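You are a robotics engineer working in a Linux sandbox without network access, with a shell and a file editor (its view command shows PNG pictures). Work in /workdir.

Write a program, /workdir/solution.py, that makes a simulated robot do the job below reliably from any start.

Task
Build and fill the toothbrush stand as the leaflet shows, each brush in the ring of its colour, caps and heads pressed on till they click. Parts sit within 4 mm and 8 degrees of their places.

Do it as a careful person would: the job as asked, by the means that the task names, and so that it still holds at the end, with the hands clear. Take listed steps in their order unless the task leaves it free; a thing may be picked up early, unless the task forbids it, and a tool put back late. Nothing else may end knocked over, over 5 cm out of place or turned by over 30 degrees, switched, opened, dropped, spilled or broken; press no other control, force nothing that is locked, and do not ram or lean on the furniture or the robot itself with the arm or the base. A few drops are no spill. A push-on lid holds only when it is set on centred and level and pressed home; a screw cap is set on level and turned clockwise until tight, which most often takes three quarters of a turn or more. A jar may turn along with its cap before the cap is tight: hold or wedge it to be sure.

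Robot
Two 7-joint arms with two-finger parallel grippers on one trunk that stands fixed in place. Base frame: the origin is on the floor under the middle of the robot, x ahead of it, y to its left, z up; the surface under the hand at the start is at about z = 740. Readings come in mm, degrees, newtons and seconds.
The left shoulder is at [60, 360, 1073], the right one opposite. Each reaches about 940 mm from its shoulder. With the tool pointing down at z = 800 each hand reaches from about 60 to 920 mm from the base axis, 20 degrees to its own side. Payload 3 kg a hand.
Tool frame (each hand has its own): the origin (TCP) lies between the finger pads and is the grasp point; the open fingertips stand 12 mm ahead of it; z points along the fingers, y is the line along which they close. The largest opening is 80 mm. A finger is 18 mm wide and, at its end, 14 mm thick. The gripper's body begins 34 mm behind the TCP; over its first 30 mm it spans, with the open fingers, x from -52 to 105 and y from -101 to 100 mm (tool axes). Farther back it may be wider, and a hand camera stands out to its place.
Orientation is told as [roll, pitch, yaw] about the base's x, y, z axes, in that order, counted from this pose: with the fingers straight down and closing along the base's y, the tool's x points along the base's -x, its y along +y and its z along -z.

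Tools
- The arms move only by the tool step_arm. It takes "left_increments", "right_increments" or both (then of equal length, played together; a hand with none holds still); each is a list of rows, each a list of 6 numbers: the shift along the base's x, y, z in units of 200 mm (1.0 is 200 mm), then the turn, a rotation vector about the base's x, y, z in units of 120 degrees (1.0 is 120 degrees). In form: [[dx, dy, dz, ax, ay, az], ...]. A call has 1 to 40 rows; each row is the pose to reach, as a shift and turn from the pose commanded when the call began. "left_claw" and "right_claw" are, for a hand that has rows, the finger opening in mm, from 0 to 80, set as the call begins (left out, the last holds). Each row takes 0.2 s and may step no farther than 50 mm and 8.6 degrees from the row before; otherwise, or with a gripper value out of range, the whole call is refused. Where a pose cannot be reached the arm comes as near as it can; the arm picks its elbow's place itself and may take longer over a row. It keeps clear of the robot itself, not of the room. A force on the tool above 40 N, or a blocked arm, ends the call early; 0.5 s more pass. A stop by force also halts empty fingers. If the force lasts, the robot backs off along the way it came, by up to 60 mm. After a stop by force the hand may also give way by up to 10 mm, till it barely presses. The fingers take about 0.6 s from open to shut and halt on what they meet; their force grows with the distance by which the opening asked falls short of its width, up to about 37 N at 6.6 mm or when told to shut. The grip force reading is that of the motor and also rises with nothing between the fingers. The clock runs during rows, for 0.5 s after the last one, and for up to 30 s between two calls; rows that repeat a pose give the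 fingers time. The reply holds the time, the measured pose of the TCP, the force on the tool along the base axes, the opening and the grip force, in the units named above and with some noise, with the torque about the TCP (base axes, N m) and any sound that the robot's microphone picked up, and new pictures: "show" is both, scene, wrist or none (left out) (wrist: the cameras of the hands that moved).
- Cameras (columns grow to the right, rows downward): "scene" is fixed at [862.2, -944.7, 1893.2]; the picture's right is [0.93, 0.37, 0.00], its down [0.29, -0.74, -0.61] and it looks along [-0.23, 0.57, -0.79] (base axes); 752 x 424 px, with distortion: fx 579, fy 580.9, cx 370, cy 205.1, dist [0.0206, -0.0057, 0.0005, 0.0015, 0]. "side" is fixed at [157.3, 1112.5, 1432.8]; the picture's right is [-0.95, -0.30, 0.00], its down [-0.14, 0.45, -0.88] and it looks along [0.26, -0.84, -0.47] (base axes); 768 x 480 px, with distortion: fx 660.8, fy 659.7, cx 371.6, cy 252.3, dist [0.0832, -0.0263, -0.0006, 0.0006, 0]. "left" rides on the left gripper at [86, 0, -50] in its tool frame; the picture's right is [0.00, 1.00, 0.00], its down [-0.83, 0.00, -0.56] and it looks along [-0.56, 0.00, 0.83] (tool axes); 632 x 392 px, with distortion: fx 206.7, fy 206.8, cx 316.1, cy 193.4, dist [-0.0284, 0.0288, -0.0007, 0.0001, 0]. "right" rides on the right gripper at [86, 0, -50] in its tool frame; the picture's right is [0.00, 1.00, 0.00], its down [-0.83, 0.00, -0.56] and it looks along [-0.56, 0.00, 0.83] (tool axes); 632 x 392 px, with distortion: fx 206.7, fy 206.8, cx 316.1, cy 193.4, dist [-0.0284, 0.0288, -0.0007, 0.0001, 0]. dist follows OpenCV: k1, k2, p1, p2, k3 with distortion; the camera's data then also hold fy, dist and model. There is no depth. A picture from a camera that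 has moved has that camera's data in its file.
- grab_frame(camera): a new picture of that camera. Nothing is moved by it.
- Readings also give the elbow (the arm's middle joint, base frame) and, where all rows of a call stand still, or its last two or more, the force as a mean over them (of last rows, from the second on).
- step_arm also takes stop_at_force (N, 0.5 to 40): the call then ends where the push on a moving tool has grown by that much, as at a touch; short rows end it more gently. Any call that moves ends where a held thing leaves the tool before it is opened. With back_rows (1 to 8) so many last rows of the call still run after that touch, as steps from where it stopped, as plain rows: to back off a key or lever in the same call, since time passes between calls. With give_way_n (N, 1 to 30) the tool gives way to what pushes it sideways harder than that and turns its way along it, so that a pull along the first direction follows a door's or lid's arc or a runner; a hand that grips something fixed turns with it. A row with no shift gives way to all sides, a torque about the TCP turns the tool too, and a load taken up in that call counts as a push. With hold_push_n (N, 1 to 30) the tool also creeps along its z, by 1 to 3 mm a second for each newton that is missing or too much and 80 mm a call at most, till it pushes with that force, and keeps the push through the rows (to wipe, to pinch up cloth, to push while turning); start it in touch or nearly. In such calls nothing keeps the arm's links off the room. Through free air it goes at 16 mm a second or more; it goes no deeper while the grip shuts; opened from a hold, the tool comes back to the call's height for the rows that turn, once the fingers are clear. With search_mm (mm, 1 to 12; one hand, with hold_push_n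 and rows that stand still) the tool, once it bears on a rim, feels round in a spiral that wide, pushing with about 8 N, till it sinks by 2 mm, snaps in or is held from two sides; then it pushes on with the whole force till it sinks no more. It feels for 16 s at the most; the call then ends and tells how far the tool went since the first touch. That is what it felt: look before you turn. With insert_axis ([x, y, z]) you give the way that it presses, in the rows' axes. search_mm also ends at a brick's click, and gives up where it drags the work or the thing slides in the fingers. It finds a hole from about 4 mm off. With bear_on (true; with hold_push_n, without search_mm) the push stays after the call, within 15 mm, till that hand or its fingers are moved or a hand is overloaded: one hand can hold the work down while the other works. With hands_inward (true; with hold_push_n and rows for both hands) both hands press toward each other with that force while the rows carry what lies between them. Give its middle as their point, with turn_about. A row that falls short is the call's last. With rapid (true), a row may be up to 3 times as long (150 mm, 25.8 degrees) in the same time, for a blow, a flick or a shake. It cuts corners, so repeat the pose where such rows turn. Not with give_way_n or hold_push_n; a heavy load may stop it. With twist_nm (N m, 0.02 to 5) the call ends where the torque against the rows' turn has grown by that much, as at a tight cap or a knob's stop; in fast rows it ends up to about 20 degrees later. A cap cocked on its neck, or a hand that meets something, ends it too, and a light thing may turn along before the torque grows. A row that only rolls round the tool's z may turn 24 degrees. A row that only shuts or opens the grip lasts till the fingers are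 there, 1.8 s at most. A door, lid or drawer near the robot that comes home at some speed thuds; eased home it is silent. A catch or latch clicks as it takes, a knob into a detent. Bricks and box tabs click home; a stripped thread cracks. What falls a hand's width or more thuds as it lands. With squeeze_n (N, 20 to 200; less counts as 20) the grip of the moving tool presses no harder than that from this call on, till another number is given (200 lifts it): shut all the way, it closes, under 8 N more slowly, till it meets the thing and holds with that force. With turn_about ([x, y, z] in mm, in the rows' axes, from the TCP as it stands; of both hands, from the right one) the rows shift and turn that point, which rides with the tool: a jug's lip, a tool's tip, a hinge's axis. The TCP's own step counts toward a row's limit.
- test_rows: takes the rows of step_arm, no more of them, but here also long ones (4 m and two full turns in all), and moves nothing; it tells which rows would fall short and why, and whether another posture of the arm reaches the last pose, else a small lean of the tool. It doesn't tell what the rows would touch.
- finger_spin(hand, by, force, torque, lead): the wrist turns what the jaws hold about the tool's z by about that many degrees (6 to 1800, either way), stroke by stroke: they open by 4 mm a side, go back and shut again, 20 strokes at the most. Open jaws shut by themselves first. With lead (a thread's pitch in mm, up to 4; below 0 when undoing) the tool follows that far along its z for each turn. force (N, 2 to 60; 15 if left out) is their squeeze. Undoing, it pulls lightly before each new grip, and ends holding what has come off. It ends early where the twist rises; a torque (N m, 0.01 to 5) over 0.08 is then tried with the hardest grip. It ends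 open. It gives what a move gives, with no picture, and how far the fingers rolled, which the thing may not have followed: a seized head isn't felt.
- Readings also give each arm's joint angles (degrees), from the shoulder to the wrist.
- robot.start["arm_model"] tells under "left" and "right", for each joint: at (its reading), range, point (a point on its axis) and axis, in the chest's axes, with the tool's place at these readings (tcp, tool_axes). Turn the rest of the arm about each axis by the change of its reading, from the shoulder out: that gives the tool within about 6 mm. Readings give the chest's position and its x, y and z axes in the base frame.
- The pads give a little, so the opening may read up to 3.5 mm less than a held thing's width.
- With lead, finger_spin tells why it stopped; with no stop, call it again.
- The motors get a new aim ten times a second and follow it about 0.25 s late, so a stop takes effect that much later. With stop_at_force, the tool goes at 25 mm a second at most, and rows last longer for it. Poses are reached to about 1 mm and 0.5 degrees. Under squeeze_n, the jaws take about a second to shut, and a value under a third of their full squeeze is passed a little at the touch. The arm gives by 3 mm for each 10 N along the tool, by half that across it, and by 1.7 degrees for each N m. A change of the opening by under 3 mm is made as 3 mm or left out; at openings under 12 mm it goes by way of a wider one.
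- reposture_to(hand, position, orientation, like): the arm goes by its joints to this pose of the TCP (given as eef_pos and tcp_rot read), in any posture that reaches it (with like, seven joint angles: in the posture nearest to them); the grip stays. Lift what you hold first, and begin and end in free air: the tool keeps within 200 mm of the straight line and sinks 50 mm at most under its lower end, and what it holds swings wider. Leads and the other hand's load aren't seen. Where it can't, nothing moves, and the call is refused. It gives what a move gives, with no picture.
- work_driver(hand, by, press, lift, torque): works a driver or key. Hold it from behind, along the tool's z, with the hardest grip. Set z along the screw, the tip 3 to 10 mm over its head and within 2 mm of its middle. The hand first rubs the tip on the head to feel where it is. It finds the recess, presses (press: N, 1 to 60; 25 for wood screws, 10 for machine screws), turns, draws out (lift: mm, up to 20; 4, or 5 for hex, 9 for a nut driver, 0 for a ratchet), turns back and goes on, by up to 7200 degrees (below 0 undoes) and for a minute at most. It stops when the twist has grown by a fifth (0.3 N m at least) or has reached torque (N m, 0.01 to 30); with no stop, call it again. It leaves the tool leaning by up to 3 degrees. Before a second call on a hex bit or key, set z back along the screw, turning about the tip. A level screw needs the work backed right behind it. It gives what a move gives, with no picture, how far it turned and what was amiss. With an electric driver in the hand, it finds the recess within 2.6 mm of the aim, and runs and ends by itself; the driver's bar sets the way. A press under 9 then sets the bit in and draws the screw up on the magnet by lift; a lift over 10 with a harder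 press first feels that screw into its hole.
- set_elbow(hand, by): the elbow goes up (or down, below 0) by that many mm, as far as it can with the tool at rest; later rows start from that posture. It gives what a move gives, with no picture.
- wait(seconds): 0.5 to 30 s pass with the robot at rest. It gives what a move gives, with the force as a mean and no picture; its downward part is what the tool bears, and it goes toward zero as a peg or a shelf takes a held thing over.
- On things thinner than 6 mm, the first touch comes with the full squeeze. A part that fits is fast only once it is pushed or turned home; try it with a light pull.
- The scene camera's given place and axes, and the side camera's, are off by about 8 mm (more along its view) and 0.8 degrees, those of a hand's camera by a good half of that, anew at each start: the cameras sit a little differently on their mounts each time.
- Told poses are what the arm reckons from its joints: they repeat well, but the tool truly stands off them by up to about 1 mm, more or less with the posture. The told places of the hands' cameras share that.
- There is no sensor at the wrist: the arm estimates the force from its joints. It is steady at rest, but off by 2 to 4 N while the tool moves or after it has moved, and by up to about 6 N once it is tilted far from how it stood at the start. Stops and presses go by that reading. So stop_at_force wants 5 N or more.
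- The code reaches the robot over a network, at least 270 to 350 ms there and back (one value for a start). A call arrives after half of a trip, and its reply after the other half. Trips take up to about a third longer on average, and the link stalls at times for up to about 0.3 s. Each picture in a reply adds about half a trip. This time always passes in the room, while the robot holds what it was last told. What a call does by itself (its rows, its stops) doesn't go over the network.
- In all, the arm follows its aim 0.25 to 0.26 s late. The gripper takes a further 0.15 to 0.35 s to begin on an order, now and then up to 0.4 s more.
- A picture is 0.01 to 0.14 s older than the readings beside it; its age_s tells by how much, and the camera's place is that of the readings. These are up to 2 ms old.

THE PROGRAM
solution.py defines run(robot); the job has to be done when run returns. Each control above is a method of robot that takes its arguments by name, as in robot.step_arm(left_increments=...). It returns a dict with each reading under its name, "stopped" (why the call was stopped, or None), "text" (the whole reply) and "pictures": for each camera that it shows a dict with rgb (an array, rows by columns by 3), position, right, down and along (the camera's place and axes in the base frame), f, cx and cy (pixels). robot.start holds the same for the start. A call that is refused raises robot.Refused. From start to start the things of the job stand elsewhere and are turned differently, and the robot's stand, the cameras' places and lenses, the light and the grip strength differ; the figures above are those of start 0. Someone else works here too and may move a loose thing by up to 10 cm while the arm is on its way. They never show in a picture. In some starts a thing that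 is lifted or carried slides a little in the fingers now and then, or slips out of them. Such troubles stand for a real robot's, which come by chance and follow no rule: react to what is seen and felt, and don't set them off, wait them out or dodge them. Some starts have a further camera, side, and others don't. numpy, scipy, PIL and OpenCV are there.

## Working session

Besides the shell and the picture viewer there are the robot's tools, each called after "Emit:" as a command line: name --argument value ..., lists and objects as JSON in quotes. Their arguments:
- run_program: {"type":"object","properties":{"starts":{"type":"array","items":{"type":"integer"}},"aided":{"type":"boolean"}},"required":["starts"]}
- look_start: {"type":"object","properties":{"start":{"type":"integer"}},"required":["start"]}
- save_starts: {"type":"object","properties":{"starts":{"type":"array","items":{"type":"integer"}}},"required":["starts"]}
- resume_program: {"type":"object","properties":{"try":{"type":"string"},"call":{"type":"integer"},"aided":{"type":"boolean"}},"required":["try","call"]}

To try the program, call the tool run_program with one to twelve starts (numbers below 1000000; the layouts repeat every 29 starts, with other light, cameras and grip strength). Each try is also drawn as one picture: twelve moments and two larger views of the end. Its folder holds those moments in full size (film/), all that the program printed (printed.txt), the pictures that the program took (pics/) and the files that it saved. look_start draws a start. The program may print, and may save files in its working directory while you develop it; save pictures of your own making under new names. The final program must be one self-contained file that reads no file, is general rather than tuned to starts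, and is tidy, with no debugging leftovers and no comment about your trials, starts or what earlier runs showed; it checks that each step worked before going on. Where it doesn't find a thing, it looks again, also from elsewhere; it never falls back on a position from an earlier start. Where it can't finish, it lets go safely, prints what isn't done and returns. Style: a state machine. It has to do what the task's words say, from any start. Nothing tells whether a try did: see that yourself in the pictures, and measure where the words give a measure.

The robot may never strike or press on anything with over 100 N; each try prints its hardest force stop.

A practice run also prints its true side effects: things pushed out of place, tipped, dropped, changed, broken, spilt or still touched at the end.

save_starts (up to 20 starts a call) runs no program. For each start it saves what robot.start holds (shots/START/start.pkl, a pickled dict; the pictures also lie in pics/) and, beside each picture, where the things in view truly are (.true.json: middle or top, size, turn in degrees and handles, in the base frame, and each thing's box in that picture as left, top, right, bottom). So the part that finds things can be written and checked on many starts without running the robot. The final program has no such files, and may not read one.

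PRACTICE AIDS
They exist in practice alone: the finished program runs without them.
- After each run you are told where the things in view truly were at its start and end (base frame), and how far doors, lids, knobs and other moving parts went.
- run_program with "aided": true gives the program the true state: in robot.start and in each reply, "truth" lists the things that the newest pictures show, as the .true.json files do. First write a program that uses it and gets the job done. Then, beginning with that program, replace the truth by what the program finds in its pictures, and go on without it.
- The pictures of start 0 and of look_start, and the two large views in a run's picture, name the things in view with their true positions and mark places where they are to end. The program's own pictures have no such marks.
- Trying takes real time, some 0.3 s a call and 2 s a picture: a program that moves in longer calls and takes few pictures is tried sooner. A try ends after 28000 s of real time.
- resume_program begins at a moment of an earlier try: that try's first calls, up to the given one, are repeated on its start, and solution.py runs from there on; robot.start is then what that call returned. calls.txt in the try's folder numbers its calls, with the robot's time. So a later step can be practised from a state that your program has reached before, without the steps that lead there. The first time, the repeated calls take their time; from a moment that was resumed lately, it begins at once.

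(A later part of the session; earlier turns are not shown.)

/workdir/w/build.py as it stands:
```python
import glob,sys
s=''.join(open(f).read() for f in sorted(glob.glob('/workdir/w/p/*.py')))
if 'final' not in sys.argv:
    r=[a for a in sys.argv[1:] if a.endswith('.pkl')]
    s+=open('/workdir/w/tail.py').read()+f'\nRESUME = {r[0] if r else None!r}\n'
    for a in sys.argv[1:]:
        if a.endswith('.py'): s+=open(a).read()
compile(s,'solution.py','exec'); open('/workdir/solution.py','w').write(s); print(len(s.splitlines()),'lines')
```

```bash
cd /workdir/w && python3 build.py final && grep -n -E "open\(|pickle|truth|RESUME|_log|print\(" ../solution.py; awk 'length>120' ../solution.py | wc -l; md5sum ../solution.py; cat endpics.py
```

```text
2176 lines
1586:                print(f'Giving up: {reason!r}')
2167:            print('A hand could not be taken back to its place.')
2172:        print(f'Not done: {", ".join(missing)}.' if missing else 'The stand is built and filled.')
0
690cf0bc95b4a899fbc22446684257d0  ../solution.py
import sys,glob
from PIL import Image, ImageDraw
runs=[r for a in sys.argv[1:] for r in sorted(glob.glob('/workdir/runs/'+a)) if glob.glob(r+'/pics/*.png')]
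W,H=240,200
im=Image.new('RGB',(W*6,H*((len(runs)+1)//2)))
for i,r in enumerate(runs):
    ps=sorted(p for p in glob.glob(r+'/pics/*.png') if 'left' in p or 'right' in p)[-3:]
    for j,p in enumerate(ps):
        a=Image.open(p).crop((196,100,436,300)).resize((W,H),Image.LANCZOS).point(lambda v:min(255,v*1.35))
        if j==0: ImageDraw.Draw(a).text((4,4),r.split('/')[-1],fill='yellow')
        im.paste(a,(W*(j+3*(i%2)),H*(i//2)))
im.save('/workdir/w/a.png')
```

Emit:
run_program --starts '[544,545,546,547,550,564,567,572]'

```text
start 544: the program ran to its end; ended at 907 s after 366 calls; force stops 0; side effects: none; picture: runs/047_start544/film.png
truly, at the start (base frame, mm): bamboo base middle [418.0, -14.0, 753.0], turned -90.0 degrees; side board middle [428.0, 384.0, 784.0], turned -85.0 degrees; rinsing cup middle [342.0, 182.0, 775.0], turned 111.0 degrees; side board middle [434.0, 324.0, 784.0], turned -85.0 degrees; rinsing cup middle [280.0, 311.0, 775.0], turned -139.0 degrees; brush shelf middle [579.0, 404.0, 762.0], turned -63.0 degrees; pink brush handle middle [614.0, -252.0, 810.0], turned -71.0 degrees; green brush handle middle [581.0, -158.0, 810.0], turned -71.0 degrees; blue brush handle middle [630.0, -299.0, 810.0], turned -71.0 degrees; orange brush handle middle [597.0, -205.0, 810.0], turned -71.0 degrees; toothpaste dispenser middle [357.0, -280.0, 789.0], turned 97.0 degrees; sand timer middle [562.0, -38.0, 774.0], turned 51.0 degrees; pin cap middle [535.0, 168.0, 747.0], turned -123.0 degrees; pin cap middle [257.0, 379.0, 747.0], turned 148.0 degrees; pink brush head middle [550.0, -222.0, 778.0], turned -71.0 degrees; green brush head middle [583.0, -316.0, 778.0], turned -71.0 degrees
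truly, at the end (base frame, mm): bamboo base middle [418.0, -14.0, 753.0], turned -90.0 degrees; side board middle [459.0, -135.0, 787.0], turned -89.0 degrees; rinsing cup middle [382.0, 82.0, 793.0], turned 98.0 degrees; side board middle [458.0, 109.0, 787.0], turned -89.0 degrees; rinsing cup middle [383.0, -110.0, 793.0], turned -142.0 degrees; brush shelf middle [458.0, -13.0, 811.0], turned -90.0 degrees; pink brush handle middle [458.0, 65.0, 812.0], turned -90.0 degrees; green brush handle middle [457.0, 13.0, 812.0], turned -90.0 degrees; blue brush handle middle [458.0, -40.0, 812.0], turned -90.0 degrees; orange brush handle middle [458.0, -92.0, 812.0], turned -91.0 degrees; toothpaste dispenser middle [382.0, 13.0, 797.0], turned 93.0 degrees; sand timer middle [383.0, -42.0, 782.0], turned -155.0 degrees; pin cap middle [458.0, 109.0, 823.0], turned -120.0 degrees; pin cap middle [459.0, -135.0, 823.0], turned -2.0 degrees; pink brush head middle [457.0, 65.0, 892.0], turned -89.0 degrees; green brush head middle [456.0, 13.0, 892.0], turned -89.0 degrees
The stand is built and filled.

start 545: the program ran to its end; ended at 901 s after 338 calls; force stops 0; side effects: none; picture: runs/047_start545/film.png
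truly, at the start (base frame, mm): bamboo base middle [551.0, 21.0, 753.0], turned -70.0 degrees; side board middle [655.0, 302.0, 784.0], turned -110.0 degrees; rinsing cup middle [541.0, 328.0, 775.0], turned -164.0 degrees; side board middle [635.0, 245.0, 784.0], turned -110.0 degrees; rinsing cup middle [436.0, 367.0, 775.0], turned 21.0 degrees; brush shelf middle [775.0, 346.0, 762.0], turned -76.0 degrees; pink brush handle middle [732.0, -333.0, 810.0], turned -91.0 degrees; green brush handle middle [734.0, -233.0, 810.0], turned -91.0 degrees; blue brush handle middle [731.0, -383.0, 810.0], turned -91.0 degrees; orange brush handle middle [733.0, -283.0, 810.0], turned -91.0 degrees; toothpaste dispenser middle [611.0, -376.0, 789.0], turned -86.0 degrees; sand timer middle [423.0, -189.0, 774.0], turned -146.0 degrees; pin cap middle [715.0, 61.0, 747.0], turned -48.0 degrees; pin cap middle [491.0, 230.0, 747.0], turned 61.0 degrees; pink brush head middle [683.0, -282.0, 778.0], turned -91.0 degrees; green brush head middle [681.0, -382.0, 778.0], turned -91.0 degrees
truly, at the end (base frame, mm): bamboo base middle [551.0, 21.0, 753.0], turned -70.0 degrees; side board middle [546.0, 149.0, 787.0], turned -69.0 degrees; rinsing cup middle [483.0, 98.0, 793.0], turned -161.0 degrees; side board middle [631.0, -79.0, 787.0], turned -70.0 degrees; rinsing cup middle [551.0, -82.0, 793.0], turned -10.0 degrees; brush shelf middle [589.0, 35.0, 811.0], turned -69.0 degrees; pink brush handle middle [561.0, 108.0, 812.0], turned -68.0 degrees; green brush handle middle [579.0, 59.0, 812.0], turned -70.0 degrees; blue brush handle middle [598.0, 10.0, 812.0], turned -69.0 degrees; orange brush handle middle [615.0, -38.0, 812.0], turned -69.0 degrees; toothpaste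 dispenser middle [506.0, 35.0, 797.0], turned -89.0 degrees; sand timer middle [527.0, -19.0, 782.0], turned -134.0 degrees; pin cap middle [546.0, 149.0, 823.0], turned -46.0 degrees; pin cap middle [631.0, -79.0, 823.0], turned 54.0 degrees; pink brush head middle [560.0, 108.0, 892.0], turned -70.0 degrees; green brush head middle [578.0, 58.0, 892.0], turned -69.0 degrees
The stand is built and filled.

start 546: the program ran to its end; ended at 1173 s after 425 calls; force stops 0; side effects: none; picture: runs/047_start546/film.png
truly, at the start (base frame, mm): bamboo base middle [630.0, -47.0, 753.0], turned 2.0 degrees; side board middle [595.0, 187.0, 784.0], turned -87.0 degrees; rinsing cup middle [505.0, 251.0, 775.0], turned 50.0 degrees; side board middle [598.0, 127.0, 784.0], turned -87.0 degrees; rinsing cup middle [645.0, 335.0, 775.0], turned 115.0 degrees; brush shelf middle [768.0, 284.0, 762.0], turned -90.0 degrees; pink brush handle middle [679.0, -301.0, 810.0], turned -102.0 degrees; green brush handle middle [699.0, -203.0, 810.0], turned -102.0 degrees; blue brush handle middle [669.0, -350.0, 810.0], turned -102.0 degrees; orange brush handle middle [689.0, -252.0, 810.0], turned -102.0 degrees; toothpaste dispenser middle [772.0, -171.0, 789.0], turned -2.0 degrees; sand timer middle [775.0, -278.0, 774.0], turned 116.0 degrees; pin cap middle [925.0, 289.0, 747.0], turned 106.0 degrees; pin cap middle [739.0, 79.0, 747.0], turned -1.0 degrees; pink brush head middle [640.0, -242.0, 778.0], turned -102.0 degrees; green brush head middle [620.0, -340.0, 778.0], turned -102.0 degrees
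truly, at the end (base frame, mm): bamboo base middle [630.0, -47.0, 753.0], turned 2.0 degrees; side board middle [507.0, -10.0, 787.0], turned 2.0 degrees; rinsing cup middle [727.0, -80.0, 793.0], turned 51.0 degrees; side board middle [751.0, -3.0, 787.0], turned -178.0 degrees; rinsing cup middle [535.0, -86.0, 793.0], turned 92.0 degrees; brush shelf middle [629.0, -7.0, 811.0], turned 1.0 degrees; pink brush handle middle [551.0, -9.0, 812.0], turned 5.0 degrees; green brush handle middle [604.0, -7.0, 812.0], turned 2.0 degrees; blue brush handle middle [655.0, -6.0, 812.0], turned 3.0 degrees; orange brush handle middle [707.0, -4.0, 812.0], turned 3.0 degrees; toothpaste dispenser middle [603.0, -83.0, 797.0], turned -42.0 degrees; sand timer middle [660.0, -81.0, 782.0], turned 118.0 degrees; pin cap middle [507.0, -10.0, 823.0], turned 35.0 degrees; pin cap middle [751.0, -3.0, 823.0], turned 90.0 degrees; pink brush head middle [551.0, -10.0, 892.0], turned 2.0 degrees; green brush head middle [604.0, -8.0, 892.0], turned 3.0 degrees
The stand is built and filled.

start 547: the program ran to its end; ended at 1149 s after 425 calls; force stops 0; side effects: none; picture: runs/047_start547/film.png
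truly, at the start (base frame, mm): bamboo base middle [612.0, -35.0, 753.0], turned 168.0 degrees; side board middle [566.0, 374.0, 784.0], turned -96.0 degrees; rinsing cup middle [518.0, 552.0, 775.0], turned -161.0 degrees; side board middle [559.0, 314.0, 784.0], turned -96.0 degrees; rinsing cup middle [486.0, 127.0, 775.0], turned -133.0 degrees; brush shelf middle [711.0, 324.0, 762.0], turned -95.0 degrees; pink brush handle middle [770.0, -281.0, 810.0], turned -80.0 degrees; green brush handle middle [753.0, -182.0, 810.0], turned -80.0 degrees; blue brush handle middle [778.0, -330.0, 810.0], turned -80.0 degrees; orange brush handle middle [761.0, -231.0, 810.0], turned -80.0 degrees; toothpaste dispenser middle [496.0, -366.0, 789.0], turned -68.0 degrees; sand timer middle [525.0, -206.0, 774.0], turned 10.0 degrees; pin cap middle [796.0, 397.0, 747.0], turned -36.0 degrees; pin cap middle [443.0, 444.0, 747.0], turned -8.0 degrees; pink brush head middle [712.0, -240.0, 778.0], turned -80.0 degrees; green brush head middle [729.0, -338.0, 778.0], turned -80.0 degrees
truly, at the end (base frame, mm): bamboo base middle [612.0, -35.0, 753.0], turned 168.0 degrees; side board middle [723.0, -99.0, 787.0], turned 168.0 degrees; rinsing cup middle [713.0, -19.0, 793.0], turned -159.0 degrees; side board middle [484.0, -49.0, 787.0], turned -12.0 degrees; rinsing cup middle [525.0, 19.0, 793.0], turned -73.0 degrees; brush shelf middle [603.0, -73.0, 811.0], turned 168.0 degrees; pink brush handle middle [680.0, -89.0, 812.0], turned 168.0 degrees; green brush handle middle [630.0, -79.0, 812.0], turned 168.0 degrees; blue brush handle middle [578.0, -68.0, 812.0], turned 168.0 degrees; orange brush handle middle [527.0, -59.0, 812.0], turned 164.0 degrees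; toothpaste dispenser middle [646.0, -5.0, 797.0], turned -70.0 degrees; sand timer middle [591.0, 7.0, 782.0], turned 0.0 degrees; pin cap middle [723.0, -99.0, 823.0], turned -87.0 degrees; pin cap middle [484.0, -49.0, 823.0], turned -10.0 degrees; pink brush head middle [680.0, -88.0, 892.0], turned 168.0 degrees; green brush head middle [630.0, -78.0, 892.0], turned 169.0 degrees
The stand is built and filled.

start 550: the program ran to its end; ended at 915 s after 341 calls; force stops 0; side effects: none; picture: runs/047_start550/film.png
truly, at the start (base frame, mm): bamboo base middle [683.0, -32.0, 753.0], turned -83.0 degrees; side board middle [665.0, 267.0, 784.0], turned -80.0 degrees; rinsing cup middle [493.0, 94.0, 775.0], turned 33.0 degrees; side board middle [675.0, 208.0, 784.0], turned -80.0 degrees; rinsing cup middle [575.0, 223.0, 775.0], turned -7.0 degrees; brush shelf middle [782.0, 319.0, 762.0], turned -100.0 degrees; pink brush handle middle [813.0, -371.0, 810.0], turned -103.0 degrees; green brush handle middle [835.0, -274.0, 810.0], turned -103.0 degrees; blue brush handle middle [802.0, -420.0, 810.0], turned -103.0 degrees; orange brush handle middle [824.0, -323.0, 810.0], turned -103.0 degrees; toothpaste dispenser middle [596.0, -362.0, 789.0], turned -166.0 degrees; sand timer middle [690.0, -328.0, 774.0], turned 4.0 degrees; pin cap middle [824.0, 149.0, 747.0], turned -121.0 degrees; pin cap middle [516.0, 176.0, 747.0], turned 150.0 degrees; pink brush head middle [775.0, -311.0, 778.0], turned -103.0 degrees; green brush head middle [753.0, -409.0, 778.0], turned -103.0 degrees
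truly, at the end (base frame, mm): bamboo base middle [683.0, -32.0, 753.0], turned -83.0 degrees; side board middle [708.0, 94.0, 787.0], turned -83.0 degrees; rinsing cup middle [660.0, -132.0, 793.0], turned 35.0 degrees; side board middle [739.0, -148.0, 787.0], turned -83.0 degrees; rinsing cup middle [636.0, 59.0, 793.0], turned 58.0 degrees; brush shelf middle [724.0, -27.0, 811.0], turned -83.0 degrees; pink brush handle middle [714.0, 51.0, 812.0], turned -80.0 degrees; green brush handle middle [720.0, -2.0, 812.0], turned -83.0 degrees; blue brush handle middle [727.0, -53.0, 812.0], turned -84.0 degrees; orange brush handle middle [734.0, -105.0, 812.0], turned -84.0 degrees; toothpaste dispenser middle [644.0, -8.0, 797.0], turned -170.0 degrees; sand timer middle [652.0, -64.0, 782.0], turned 32.0 degrees; pin cap middle [708.0, 94.0, 823.0], turned -124.0 degrees; pin cap middle [739.0, -148.0, 823.0], turned 100.0 degrees; pink brush head middle [713.0, 51.0, 892.0], turned -82.0 degrees; green brush head middle [719.0, -2.0, 892.0], turned -83.0 degrees
The stand is built and filled.

start 564: the program ran to its end; ended at 990 s after 367 calls; force stops 0; side effects: none; picture: runs/047_start564/film.png
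truly, at the start (base frame, mm): bamboo base middle [675.0, -23.0, 753.0], turned 178.0 degrees; side board middle [606.0, 294.0, 784.0], turned -114.0 degrees; rinsing cup middle [634.0, 508.0, 775.0], turned 4.0 degrees; side board middle [581.0, 239.0, 784.0], turned -114.0 degrees; rinsing cup middle [604.0, 408.0, 775.0], turned -96.0 degrees; brush shelf middle [780.0, 291.0, 762.0], turned -96.0 degrees; pink brush handle middle [736.0, -270.0, 810.0], turned -86.0 degrees; green brush handle middle [728.0, -170.0, 810.0], turned -86.0 degrees; blue brush handle middle [739.0, -320.0, 810.0], turned -86.0 degrees; orange brush handle middle [732.0, -220.0, 810.0], turned -86.0 degrees; toothpaste dispenser middle [462.0, -16.0, 789.0], turned 129.0 degrees; sand timer middle [543.0, -172.0, 774.0], turned 30.0 degrees; pin cap middle [472.0, 135.0, 747.0], turned -75.0 degrees; pin cap middle [606.0, 135.0, 747.0], turned -11.0 degrees; pink brush head middle [682.0, -224.0, 778.0], turned -86.0 degrees; green brush head middle [689.0, -324.0, 778.0], turned -86.0 degrees
truly, at the end (base frame, mm): bamboo base middle [675.0, -23.0, 753.0], turned 178.0 degrees; side board middle [552.0, -59.0, 787.0], turned 178.0 degrees; rinsing cup middle [580.0, 15.0, 793.0], turned 0.0 degrees; side board middle [796.0, -67.0, 787.0], turned 178.0 degrees; rinsing cup middle [772.0, 10.0, 793.0], turned -98.0 degrees; brush shelf middle [674.0, -63.0, 811.0], turned 178.0 degrees; pink brush handle middle [752.0, -66.0, 812.0], turned 178.0 degrees; green brush handle middle [700.0, -64.0, 812.0], turned 179.0 degrees; blue brush handle middle [648.0, -62.0, 812.0], turned 178.0 degrees; orange brush handle middle [596.0, -61.0, 812.0], turned 178.0 degrees; toothpaste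 dispenser middle [704.0, 11.0, 797.0], turned 125.0 degrees; sand timer middle [648.0, 13.0, 782.0], turned 10.0 degrees; pin cap middle [552.0, -59.0, 823.0], turned -75.0 degrees; pin cap middle [796.0, -67.0, 823.0], turned -12.0 degrees; pink brush head middle [752.0, -65.0, 892.0], turned 179.0 degrees; green brush head middle [701.0, -62.0, 892.0], turned 178.0 degrees
The stand is built and filled.

start 567: the program ran to its end; ended at 1191 s after 427 calls; force stops 0; side effects: none; picture: runs/047_start567/film.png
truly, at the start (base frame, mm): bamboo base middle [487.0, 18.0, 753.0], turned -4.0 degrees; side board middle [553.0, 267.0, 784.0], turned -93.0 degrees; rinsing cup middle [697.0, 71.0, 775.0], turned -77.0 degrees; side board middle [550.0, 208.0, 784.0], turned -93.0 degrees; rinsing cup middle [440.0, 277.0, 775.0], turned 24.0 degrees; brush shelf middle [680.0, 361.0, 762.0], turned -99.0 degrees; pink brush handle middle [725.0, -320.0, 810.0], turned -80.0 degrees; green brush handle middle [709.0, -221.0, 810.0], turned -80.0 degrees; blue brush handle middle [734.0, -369.0, 810.0], turned -80.0 degrees; orange brush handle middle [717.0, -270.0, 810.0], turned -80.0 degrees; toothpaste dispenser middle [466.0, -271.0, 789.0], turned -125.0 degrees; sand timer middle [581.0, -120.0, 774.0], turned 156.0 degrees; pin cap middle [391.0, 141.0, 747.0], turned -53.0 degrees; pin cap middle [766.0, 165.0, 747.0], turned -144.0 degrees; pink brush head middle [667.0, -279.0, 778.0], turned -80.0 degrees; green brush head middle [684.0, -377.0, 778.0], turned -80.0 degrees
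truly, at the end (base frame, mm): bamboo base middle [487.0, 18.0, 753.0], turned -4.0 degrees; side board middle [611.0, 50.0, 787.0], turned -3.0 degrees; rinsing cup middle [388.0, -11.0, 793.0], turned -85.0 degrees; side board middle [368.0, 66.0, 787.0], turned 176.0 degrees; rinsing cup middle [581.0, -24.0, 793.0], turned 24.0 degrees; brush shelf middle [490.0, 58.0, 811.0], turned -4.0 degrees; pink brush handle middle [412.0, 63.0, 812.0], turned -3.0 degrees; green brush handle middle [463.0, 59.0, 812.0], turned -1.0 degrees; blue brush handle middle [515.0, 56.0, 812.0], turned -4.0 degrees; orange brush handle middle [567.0, 53.0, 812.0], turned -4.0 degrees; toothpaste dispenser middle [456.0, -15.0, 797.0], turned -148.0 degrees; sand timer middle [513.0, -19.0, 782.0], turned 157.0 degrees; pin cap middle [611.0, 50.0, 823.0], turned -53.0 degrees; pin cap middle [368.0, 66.0, 823.0], turned -139.0 degrees; pink brush head middle [411.0, 62.0, 892.0], turned -4.0 degrees; green brush head middle [463.0, 58.0, 892.0], turned -2.0 degrees
The stand is built and filled.

start 572: the program ran to its end; ended at 920 s after 337 calls; force stops 0; side effects: none; picture: runs/047_start572/film.png
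truly, at the start (base frame, mm): bamboo base middle [638.0, 72.0, 753.0], turned -95.0 degrees; side board middle [567.0, 385.0, 784.0], turned -90.0 degrees; rinsing cup middle [577.0, 528.0, 775.0], turned -84.0 degrees; side board middle [567.0, 325.0, 784.0], turned -90.0 degrees; rinsing cup middle [465.0, 146.0, 775.0], turned -61.0 degrees; brush shelf middle [721.0, 396.0, 762.0], turned -90.0 degrees; pink brush handle middle [659.0, -247.0, 810.0], turned -98.0 degrees; green brush handle middle [672.0, -148.0, 810.0], turned -98.0 degrees; blue brush handle middle [652.0, -296.0, 810.0], turned -98.0 degrees; orange brush handle middle [665.0, -197.0, 810.0], turned -98.0 degrees; toothpaste dispenser middle [494.0, 43.0, 789.0], turned 166.0 degrees; sand timer middle [511.0, -171.0, 774.0], turned 83.0 degrees; pin cap middle [775.0, 166.0, 747.0], turned -104.0 degrees; pin cap middle [460.0, 333.0, 747.0], turned 81.0 degrees; pink brush head middle [616.0, -191.0, 778.0], turned -98.0 degrees; green brush head middle [602.0, -290.0, 778.0], turned -98.0 degrees
truly, at the end (base frame, mm): bamboo base middle [638.0, 72.0, 753.0], turned -95.0 degrees; side board middle [666.0, -53.0, 787.0], turned -96.0 degrees; rinsing cup middle [611.0, 171.0, 793.0], turned -71.0 degrees; side board middle [690.0, 190.0, 787.0], turned -95.0 degrees; rinsing cup middle [593.0, -20.0, 793.0], turned 113.0 degrees; brush shelf middle [679.0, 68.0, 811.0], turned -95.0 degrees; pink brush handle middle [685.0, 145.0, 812.0], turned -95.0 degrees; green brush handle middle [681.0, 94.0, 812.0], turned -96.0 degrees; blue brush handle middle [676.0, 43.0, 812.0], turned -95.0 degrees; orange brush handle middle [671.0, -9.0, 812.0], turned -96.0 degrees; toothpaste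 dispenser middle [605.0, 104.0, 797.0], turned 167.0 degrees; sand timer middle [600.0, 47.0, 782.0], turned -52.0 degrees; pin cap middle [666.0, -53.0, 823.0], turned -65.0 degrees; pin cap middle [690.0, 190.0, 823.0], turned 84.0 degrees; pink brush head middle [684.0, 145.0, 892.0], turned -95.0 degrees; green brush head middle [680.0, 94.0, 892.0], turned -95.0 degrees
The stand is built and filled.
```

```bash
cd /workdir/w && python3 endpics.py '047_*' && ls ../runs/047_start546 && head -c 900 ../runs/047_start546/calls.txt; for r in ../runs/047_*; do echo $r snaps $(grep -ci snap $r/calls.txt) left $(grep -ci "left the tool" $r/calls.txt) wait $(grep -c "wait" $r/calls.txt); done
```

```text
calls.txt
film
film.png
pics
printed.txt
solution.py
1 1.3 s step_arm
2 2.3 s step_arm
3 6.3 s step_arm
4 8.8 s step_arm
5 11.7 s step_arm
6 14.4 s step_arm
7 17.6 s step_arm
8 20.8 s step_arm
9 24.6 s step_arm
10 27.5 s step_arm
11 30.3 s step_arm
12 33.1 s step_arm
13 36.3 s step_arm
14 39.3 s step_arm
15 43.2 s step_arm
16 62.8 s step_arm
17 63.3 s test_rows
18 68.0 s step_arm
19 68.6 s test_rows
20 72.2 s step_arm
21 72.9 s test_rows
22 76.5 s step_arm
23 77.1 s test_rows
24 80.8 s step_arm
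25 86.2 s step_arm
26 89.0 s step_arm
27 89.5 s test_rows
28 94.5 s step_arm
29 95.1 s test_rows
30 100.1 s step_arm
31 100.7 s test_rows
32 104.3 s step_arm
33 107.4 s test_rows
34 111.4 s step_arm
35 113.1 s step_arm
36 114.4 s step_arm
37 117.8 s step_arm
38 118.8 s step_arm
39 121.1 s step_arm
40 126.6 s step_arm
41 128.0 s step_arm
42 130.1 s step_arm
43 133.5 s step_arm
44 135.5 s step_arm
45 137.2 s step_arm
46 140.7 s step_arm
47 142.3 s ste../runs/047_start544 snaps 0 left 0 wait 0
../runs/047_start545 snaps 0 left 0 wait 0
../runs/047_start546 snaps 0 left 0 wait 1
../runs/047_start547 snaps 0 left 0 wait 2
../runs/047_start550 snaps 0 left 0 wait 0
../runs/047_start564 snaps 0 left 0 wait 0
../runs/047_start567 snaps 0 left 0 wait 1
../runs/047_start572 snaps 0 left 0 wait 0
```

View /workdir/w/a.png

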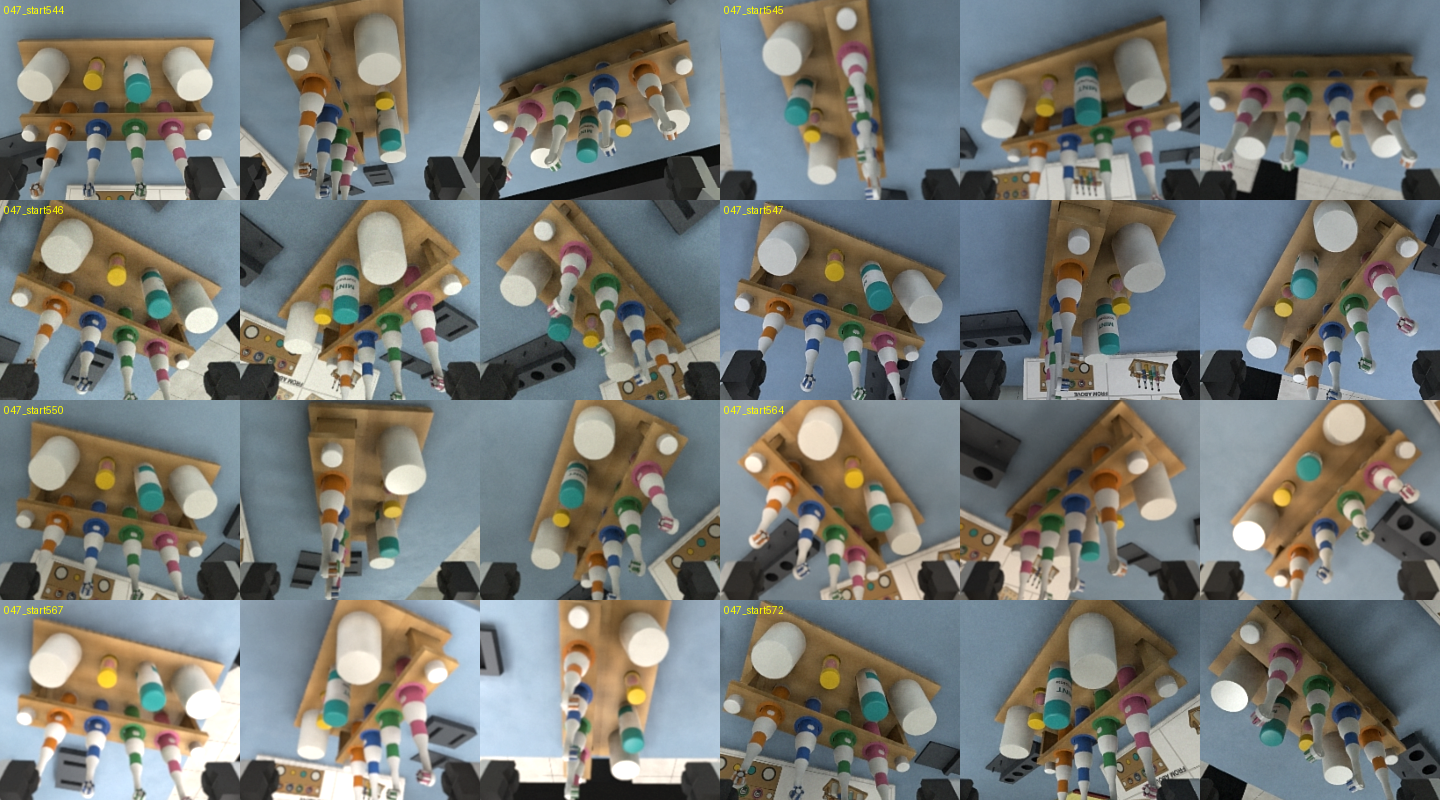

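Emit:
run_program --starts '[558,570,571,548,549,551,552,553]'

```text
start 558: the program ran to its end; ended at 1326 s after 484 calls; force stops 0; side effects: none; picture: runs/048_start558/film.png
truly, at the start (base frame, mm): bamboo base middle [808.0, -97.0, 753.0], turned -84.0 degrees; side board middle [667.0, 252.0, 784.0], turned -95.0 degrees; rinsing cup middle [582.0, 25.0, 775.0], turned 85.0 degrees; side board middle [662.0, 192.0, 784.0], turned -95.0 degrees; rinsing cup middle [550.0, 194.0, 775.0], turned 67.0 degrees; brush shelf middle [870.0, 286.0, 762.0], turned -93.0 degrees; pink brush handle middle [768.0, -428.0, 810.0], turned -94.0 degrees; green brush handle middle [776.0, -328.0, 810.0], turned -94.0 degrees; blue brush handle middle [765.0, -478.0, 810.0], turned -94.0 degrees; orange brush handle middle [772.0, -378.0, 810.0], turned -94.0 degrees; toothpaste dispenser middle [538.0, -205.0, 789.0], turned 115.0 degrees; sand timer middle [650.0, 3.0, 774.0], turned 136.0 degrees; pin cap middle [704.0, 81.0, 747.0], turned -28.0 degrees; pin cap middle [668.0, 388.0, 747.0], turned -32.0 degrees; pink brush head middle [722.0, -374.0, 778.0], turned -94.0 degrees; green brush head middle [715.0, -474.0, 778.0], turned -94.0 degrees
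truly, at the end (base frame, mm): bamboo base middle [777.0, -93.0, 753.0], turned -75.0 degrees; side board middle [848.0, -200.0, 787.0], turned -74.0 degrees; rinsing cup middle [717.0, -10.0, 793.0], turned 58.0 degrees; side board middle [783.0, 36.0, 787.0], turned -74.0 degrees; rinsing cup middle [768.0, -195.0, 793.0], turned 70.0 degrees; brush shelf middle [816.0, -82.0, 811.0], turned -75.0 degrees; pink brush handle middle [795.0, -7.0, 812.0], turned -75.0 degrees; green brush handle middle [809.0, -57.0, 812.0], turned -75.0 degrees; blue brush handle middle [823.0, -108.0, 812.0], turned -77.0 degrees; orange brush handle middle [837.0, -157.0, 812.0], turned -76.0 degrees; toothpaste dispenser middle [735.0, -76.0, 797.0], turned 113.0 degrees; sand timer middle [749.0, -130.0, 782.0], turned 137.0 degrees; pin cap middle [848.0, -200.0, 823.0], turned -43.0 degrees; pin cap middle [783.0, 36.0, 823.0], turned -116.0 degrees; pink brush head middle [794.0, -7.0, 892.0], turned -74.0 degrees; green brush head middle [808.0, -58.0, 892.0], turned -75.0 degrees
The stand is built and filled.

start 570: the program ran to its end; ended at 1071 s after 387 calls; force stops 0; side effects: none; picture: runs/048_start570/film.png
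truly, at the start (base frame, mm): bamboo base middle [709.0, -100.0, 753.0], turned -110.0 degrees; side board middle [617.0, 165.0, 784.0], turned -84.0 degrees; rinsing cup middle [517.0, 120.0, 775.0], turned 89.0 degrees; side board middle [623.0, 106.0, 784.0], turned -84.0 degrees; rinsing cup middle [589.0, 265.0, 775.0], turned 123.0 degrees; brush shelf middle [741.0, 210.0, 762.0], turned -85.0 degrees; pink brush handle middle [725.0, -477.0, 810.0], turned -87.0 degrees; green brush handle middle [720.0, -377.0, 810.0], turned -87.0 degrees; blue brush handle middle [727.0, -527.0, 810.0], turned -87.0 degrees; orange brush handle middle [723.0, -427.0, 810.0], turned -87.0 degrees; toothpaste dispenser middle [514.0, -48.0, 789.0], turned -110.0 degrees; sand timer middle [577.0, -324.0, 774.0], turned 132.0 degrees; pin cap middle [508.0, 205.0, 747.0], turned -49.0 degrees; pin cap middle [608.0, 352.0, 747.0], turned 18.0 degrees; pink brush head middle [672.0, -429.0, 778.0], turned -87.0 degrees; green brush head middle [677.0, -529.0, 778.0], turned -87.0 degrees
truly, at the end (base frame, mm): bamboo base middle [709.0, -100.0, 753.0], turned -110.0 degrees; side board middle [705.0, -228.0, 787.0], turned -110.0 degrees; rinsing cup middle [643.0, -178.0, 793.0], turned 84.0 degrees; side board middle [788.0, 2.0, 787.0], turned -110.0 degrees; rinsing cup middle [708.0, 3.0, 793.0], turned 146.0 degrees; brush shelf middle [747.0, -113.0, 811.0], turned -110.0 degrees; pink brush handle middle [773.0, -40.0, 812.0], turned -114.0 degrees; green brush handle middle [756.0, -89.0, 812.0], turned -110.0 degrees; blue brush handle middle [738.0, -138.0, 812.0], turned -110.0 degrees; orange brush handle middle [720.0, -186.0, 812.0], turned -110.0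 degrees; toothpaste dispenser middle [685.0, -62.0, 797.0], turned -110.0 degrees; sand timer middle [666.0, -115.0, 782.0], turned 30.0 degrees; pin cap middle [705.0, -228.0, 823.0], turned -46.0 degrees; pin cap middle [788.0, 2.0, 823.0], turned 176.0 degrees; pink brush head middle [772.0, -39.0, 892.0], turned -110.0 degrees; green brush head middle [755.0, -89.0, 892.0], turned -110.0 degrees
The stand is built and filled.

start 571: the program ran to its end; ended at 1093 s after 372 calls; force stops 0; side effects: none; picture: runs/048_start571/film.png
truly, at the start (base frame, mm): bamboo base middle [724.0, 8.0, 753.0], turned 80.0 degrees; side board middle [581.0, 301.0, 784.0], turned -77.0 degrees; rinsing cup middle [569.0, -76.0, 775.0], turned -25.0 degrees; side board middle [594.0, 242.0, 784.0], turned -77.0 degrees; rinsing cup middle [512.0, 84.0, 775.0], turned 176.0 degrees; brush shelf middle [768.0, 352.0, 762.0], turned -84.0 degrees; pink brush handle middle [800.0, -370.0, 810.0], turned -106.0 degrees; green brush handle middle [828.0, -273.0, 810.0], turned -106.0 degrees; blue brush handle middle [786.0, -418.0, 810.0], turned -106.0 degrees; orange brush handle middle [814.0, -322.0, 810.0], turned -106.0 degrees; toothpaste dispenser middle [601.0, -215.0, 789.0], turned -40.0 degrees; sand timer middle [703.0, -173.0, 774.0], turned 101.0 degrees; pin cap middle [486.0, 277.0, 747.0], turned -17.0 degrees; pin cap middle [496.0, 144.0, 747.0], turned 74.0 degrees; pink brush head middle [766.0, -308.0, 778.0], turned -106.0 degrees; green brush head middle [738.0, -404.0, 778.0], turned -106.0 degrees
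truly, at the end (base frame, mm): bamboo base middle [724.0, 8.0, 753.0], turned 80.0 degrees; side board middle [707.0, 135.0, 787.0], turned -100.0 degrees; rinsing cup middle [776.0, 96.0, 793.0], turned -117.0 degrees; side board middle [663.0, -105.0, 787.0], turned -100.0 degrees; rinsing cup middle [742.0, -93.0, 793.0], turned 172.0 degrees; brush shelf middle [684.0, 15.0, 811.0], turned 79.0 degrees; pink brush handle middle [670.0, -61.0, 812.0], turned 85.0 degrees; green brush handle middle [680.0, -10.0, 812.0], turned 80.0 degrees; blue brush handle middle [689.0, 41.0, 812.0], turned 80.0 degrees; orange brush handle middle [698.0, 92.0, 812.0], turned 81.0 degrees; toothpaste dispenser middle [754.0, -26.0, 797.0], turned -42.0 degrees; sand timer middle [764.0, 29.0, 782.0], turned 105.0 degrees; pin cap middle [663.0, -105.0, 823.0], turned 41.0 degrees; pin cap middle [707.0, 135.0, 823.0], turned 76.0 degrees; pink brush head middle [671.0, -61.0, 892.0], turned 79.0 degrees; green brush head middle [681.0, -10.0, 892.0], turned 81.0 degrees
The stand is built and filled.

start 548: the program ran to its end; ended at 913 s after 332 calls; force stops 0; side effects: none; picture: runs/048_start548/film.png
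truly, at the start (base frame, mm): bamboo base middle [517.0, 24.0, 753.0], turned -94.0 degrees; side board middle [624.0, 365.0, 784.0], turned -111.0 degrees; rinsing cup middle [767.0, 124.0, 775.0], turned -44.0 degrees; side board middle [602.0, 309.0, 784.0], turned -111.0 degrees; rinsing cup middle [465.0, 233.0, 775.0], turned -147.0 degrees; brush shelf middle [788.0, 395.0, 762.0], turned -90.0 degrees; pink brush handle middle [707.0, -318.0, 810.0], turned -87.0 degrees; green brush handle middle [701.0, -218.0, 810.0], turned -87.0 degrees; blue brush handle middle [710.0, -368.0, 810.0], turned -87.0 degrees; orange brush handle middle [704.0, -268.0, 810.0], turned -87.0 degrees; toothpaste dispenser middle [726.0, -28.0, 789.0], turned -133.0 degrees; sand timer middle [778.0, -262.0, 774.0], turned 154.0 degrees; pin cap middle [572.0, 503.0, 747.0], turned -73.0 degrees; pin cap middle [631.0, 458.0, 747.0], turned -160.0 degrees; pink brush head middle [654.0, -271.0, 778.0], turned -87.0 degrees; green brush head middle [660.0, -371.0, 778.0], turned -87.0 degrees
truly, at the end (base frame, mm): bamboo base middle [517.0, 24.0, 753.0], turned -94.0 degrees; side board middle [566.0, 143.0, 787.0], turned -94.0 degrees; rinsing cup middle [489.0, 123.0, 793.0], turned -43.0 degrees; side board middle [549.0, -100.0, 787.0], turned -94.0 degrees; rinsing cup middle [475.0, -70.0, 793.0], turned 1.0 degrees; brush shelf middle [558.0, 21.0, 811.0], turned -94.0 degrees; pink brush handle middle [563.0, 98.0, 812.0], turned -94.0 degrees; green brush handle middle [559.0, 47.0, 812.0], turned -92.0 degrees; blue brush handle middle [555.0, -5.0, 812.0], turned -94.0 degrees; orange brush handle middle [552.0, -57.0, 812.0], turned -94.0 degrees;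 toothpaste dispenser middle [483.0, 55.0, 797.0], turned -133.0 degrees; sand timer middle [479.0, -2.0, 782.0], turned 159.0 degrees; pin cap middle [549.0, -100.0, 823.0], turned -68.0 degrees; pin cap middle [566.0, 143.0, 823.0], turned -157.0 degrees; pink brush head middle [562.0, 98.0, 892.0], turned -94.0 degrees; green brush head middle [557.0, 47.0, 892.0], turned -93.0 degrees
The stand is built and filled.

start 549: the program ran to its end; ended at 918 s after 341 calls; force stops 0; side effects: none; picture: runs/048_start549/film.png
truly, at the start (base frame, mm): bamboo base middle [598.0, -37.0, 753.0], turned -67.0 degrees; side board middle [693.0, 258.0, 784.0], turned -120.0 degrees; rinsing cup middle [790.0, 32.0, 775.0], turned -162.0 degrees; side board middle [663.0, 206.0, 784.0], turned -120.0 degrees; rinsing cup middle [564.0, 438.0, 775.0], turned -115.0 degrees; brush shelf middle [826.0, 251.0, 762.0], turned -94.0 degrees; pink brush handle middle [700.0, -436.0, 810.0], turned -107.0 degrees; green brush handle middle [729.0, -340.0, 810.0], turned -107.0 degrees; blue brush handle middle [685.0, -484.0, 810.0], turned -107.0 degrees; orange brush handle middle [714.0, -388.0, 810.0], turned -107.0 degrees; toothpaste dispenser middle [496.0, -320.0, 789.0], turned -137.0 degrees; sand timer middle [564.0, -246.0, 774.0], turned 53.0 degrees; pin cap middle [591.0, 354.0, 747.0], turned 97.0 degrees; pin cap middle [634.0, 403.0, 747.0], turned -124.0 degrees; pink brush head middle [666.0, -373.0, 778.0], turned -107.0 degrees; green brush head middle [637.0, -469.0, 778.0], turned -107.0 degrees
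truly, at the end (base frame, mm): bamboo base middle [598.0, -37.0, 753.0], turned -67.0 degrees; side board middle [683.0, -133.0, 787.0], turned -67.0 degrees; rinsing cup middle [603.0, -139.0, 793.0], turned -126.0 degrees; side board middle [587.0, 92.0, 787.0], turned -67.0 degrees; rinsing cup middle [528.0, 38.0, 793.0], turned -112.0 degrees; brush shelf middle [636.0, -21.0, 811.0], turned -67.0 degrees; pink brush handle middle [604.0, 51.0, 812.0], turned -67.0 degrees; green brush handle middle [625.0, 4.0, 812.0], turned -65.0 degrees; blue brush handle middle [646.0, -45.0, 812.0], turned -67.0 degrees; orange brush handle middle [666.0, -93.0, 812.0], turned -67.0 degrees; toothpaste dispenser middle [555.0, -26.0, 797.0], turned -140.0 degrees; sand timer middle [576.0, -77.0, 782.0], turned 124.0 degrees; pin cap middle [587.0, 92.0, 823.0], turned 98.0 degrees; pin cap middle [683.0, -133.0, 823.0], turned 129.0 degrees; pink brush head middle [603.0, 51.0, 892.0], turned -66.0 degrees; green brush head middle [624.0, 3.0, 892.0], turned -66.0 degrees
The stand is built and filled.

start 551: the program ran to its end; ended at 1438 s after 499 calls; force stops 0; side effects: none; picture: runs/048_start551/film.png
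truly, at the start (base frame, mm): bamboo base middle [531.0, -144.0, 753.0], turned 178.0 degrees; side board middle [513.0, 161.0, 784.0], turned -60.0 degrees; rinsing cup middle [414.0, 411.0, 775.0], turned 20.0 degrees; side board middle [543.0, 109.0, 784.0], turned -60.0 degrees; rinsing cup middle [471.0, -1.0, 775.0], turned -146.0 degrees; brush shelf middle [695.0, 221.0, 762.0], turned -62.0 degrees; pink brush handle middle [663.0, -426.0, 810.0], turned -72.0 degrees; green brush handle middle [633.0, -331.0, 810.0], turned -72.0 degrees; blue brush handle middle [678.0, -474.0, 810.0], turned -72.0 degrees; orange brush handle middle [648.0, -378.0, 810.0], turned -72.0 degrees; toothpaste dispenser middle [549.0, -594.0, 789.0], turned -152.0 degrees; sand timer middle [337.0, -209.0, 774.0], turned 138.0 degrees; pin cap middle [608.0, 388.0, 747.0], turned 129.0 degrees; pin cap middle [568.0, 267.0, 747.0], turned -47.0 degrees; pink brush head middle [600.0, -394.0, 778.0], turned -72.0 degrees; green brush head middle [630.0, -489.0, 778.0], turned -72.0 degrees
truly, at the end (base frame, mm): bamboo base middle [531.0, -144.0, 753.0], turned 178.0 degrees; side board middle [409.0, -180.0, 787.0], turned -2.0 degrees; rinsing cup middle [629.0, -111.0, 793.0], turned 9.0 degrees; side board middle [652.0, -187.0, 787.0], turned 178.0 degrees; rinsing cup middle [436.0, -104.0, 793.0], turned -42.0 degrees; brush shelf middle [530.0, -183.0, 811.0], turned 178.0 degrees; pink brush handle middle [608.0, -186.0, 812.0], turned 178.0 degrees; green brush handle middle [556.0, -184.0, 812.0], turned 176.0 degrees; blue brush handle middle [504.0, -182.0, 812.0], turned 178.0 degrees; orange brush handle middle [452.0, -181.0, 812.0], turned 178.0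 degrees; toothpaste dispenser middle [560.0, -108.0, 797.0], turned -152.0 degrees; sand timer middle [505.0, -107.0, 782.0], turned 53.0 degrees; pin cap middle [409.0, -180.0, 823.0], turned 126.0 degrees; pin cap middle [652.0, -187.0, 823.0], turned -167.0 degrees; pink brush head middle [608.0, -184.0, 892.0], turned 179.0 degrees; green brush head middle [556.0, -183.0, 892.0], turned 178.0 degrees
The stand is built and filled.

start 552: the program ran to its end; ended at 1440 s after 492 calls; force stops 0; side effects: none; picture: runs/048_start552/film.png
truly, at the start (base frame, mm): bamboo base middle [608.0, -175.0, 753.0], turned 180.0 degrees; side board middle [582.0, 115.0, 784.0], turned -82.0 degrees; rinsing cup middle [510.0, 321.0, 775.0], turned -81.0 degrees; side board middle [591.0, 56.0, 784.0], turned -82.0 degrees; rinsing cup middle [394.0, 5.0, 775.0], turned -159.0 degrees; brush shelf middle [690.0, 252.0, 762.0], turned -94.0 degrees; pink brush handle middle [678.0, -477.0, 810.0], turned -117.0 degrees; green brush handle middle [724.0, -388.0, 810.0], turned -117.0 degrees; blue brush handle middle [655.0, -521.0, 810.0], turned -117.0 degrees; orange brush handle middle [701.0, -433.0, 810.0], turned -117.0 degrees; toothpaste dispenser middle [456.0, -512.0, 789.0], turned 113.0 degrees; sand timer middle [545.0, -428.0, 774.0], turned 98.0 degrees; pin cap middle [618.0, -4.0, 747.0], turned 105.0 degrees; pin cap middle [721.0, 48.0, 747.0], turned 156.0 degrees; pink brush head middle [657.0, -409.0, 778.0], turned -117.0 degrees; green brush head middle [611.0, -498.0, 778.0], turned -117.0 degrees
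truly, at the end (base frame, mm): bamboo base middle [608.0, -175.0, 753.0], turned 180.0 degrees; side board middle [486.0, -214.0, 787.0], turned 0.0 degrees; rinsing cup middle [513.0, -139.0, 793.0], turned -43.0 degrees; side board middle [730.0, -215.0, 787.0], turned 180.0 degrees; rinsing cup middle [705.0, -139.0, 793.0], turned -155.0 degrees; brush shelf middle [609.0, -215.0, 811.0], turned 180.0 degrees; pink brush handle middle [686.0, -215.0, 812.0], turned 180.0 degrees; green brush handle middle [635.0, -216.0, 812.0], turned 177.0 degrees; blue brush handle middle [582.0, -214.0, 812.0], turned -180.0 degrees; orange brush handle middle [530.0, -214.0, 812.0], turned 175.0 degrees; toothpaste dispenser middle [636.0, -138.0, 797.0], turned 112.0 degrees; sand timer middle [581.0, -139.0, 782.0], turned 150.0 degrees; pin cap middle [730.0, -215.0, 823.0], turned 96.0 degrees; pin cap middle [486.0, -214.0, 823.0], turned 153.0 degrees; pink brush head middle [686.0, -213.0, 892.0], turned -180.0 degrees; green brush head middle [635.0, -215.0, 892.0], turned 179.0 degrees
The stand is built and filled.

start 553: the program ran to its end; ended at 924 s after 331 calls; force stops 0; side effects: none; picture: runs/048_start553/film.png
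truly, at the start (base frame, mm): bamboo base middle [446.0, -136.0, 753.0], turned -103.0 degrees; side board middle [542.0, 229.0, 784.0], turned -94.0 degrees; rinsing cup middle [791.0, 118.0, 775.0], turned 39.0 degrees; side board middle [538.0, 169.0, 784.0], turned -94.0 degrees; rinsing cup middle [531.0, 352.0, 775.0], turned 38.0 degrees; brush shelf middle [666.0, 204.0, 762.0], turned -89.0 degrees; pink brush handle middle [584.0, -446.0, 810.0], turned -85.0 degrees; green brush handle middle [575.0, -346.0, 810.0], turned -85.0 degrees; blue brush handle middle [589.0, -495.0, 810.0], turned -85.0 degrees; orange brush handle middle [580.0, -396.0, 810.0], turned -85.0 degrees; toothpaste dispenser middle [469.0, -537.0, 789.0], turned 107.0 degrees; sand timer middle [405.0, -389.0, 774.0], turned -19.0 degrees; pin cap middle [682.0, -86.0, 747.0], turned 144.0 degrees; pin cap middle [403.0, 333.0, 747.0], turned 172.0 degrees; pink brush head middle [530.0, -400.0, 778.0], turned -85.0 degrees; green brush head middle [539.0, -500.0, 778.0], turned -85.0 degrees
truly, at the end (base frame, mm): bamboo base middle [446.0, -136.0, 753.0], turned -103.0 degrees; side board middle [458.0, -264.0, 787.0], turned -103.0 degrees; rinsing cup middle [433.0, -35.0, 793.0], turned 35.0 degrees; side board middle [513.0, -26.0, 787.0], turned -103.0 degrees; rinsing cup middle [390.0, -222.0, 793.0], turned 170.0 degrees; brush shelf middle [486.0, -145.0, 811.0], turned -103.0 degrees; pink brush handle middle [503.0, -69.0, 812.0], turned -102.0 degrees; green brush handle middle [491.0, -119.0, 812.0], turned -102.0 degrees; blue brush handle middle [479.0, -169.0, 812.0], turned -103.0 degrees; orange brush handle middle [468.0, -221.0, 812.0], turned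 -103.0 degrees; toothpaste dispenser middle [418.0, -100.0, 797.0], turned 107.0 degrees; sand timer middle [406.0, -154.0, 782.0], turned 19.0 degrees; pin cap middle [513.0, -26.0, 823.0], turned 141.0 degrees; pin cap middle [458.0, -264.0, 823.0], turned -171.0 degrees; pink brush head middle [502.0, -69.0, 892.0], turned -102.0 degrees; green brush head middle [490.0, -119.0, 892.0], turned -102.0 degrees
The stand is built and filled.
```

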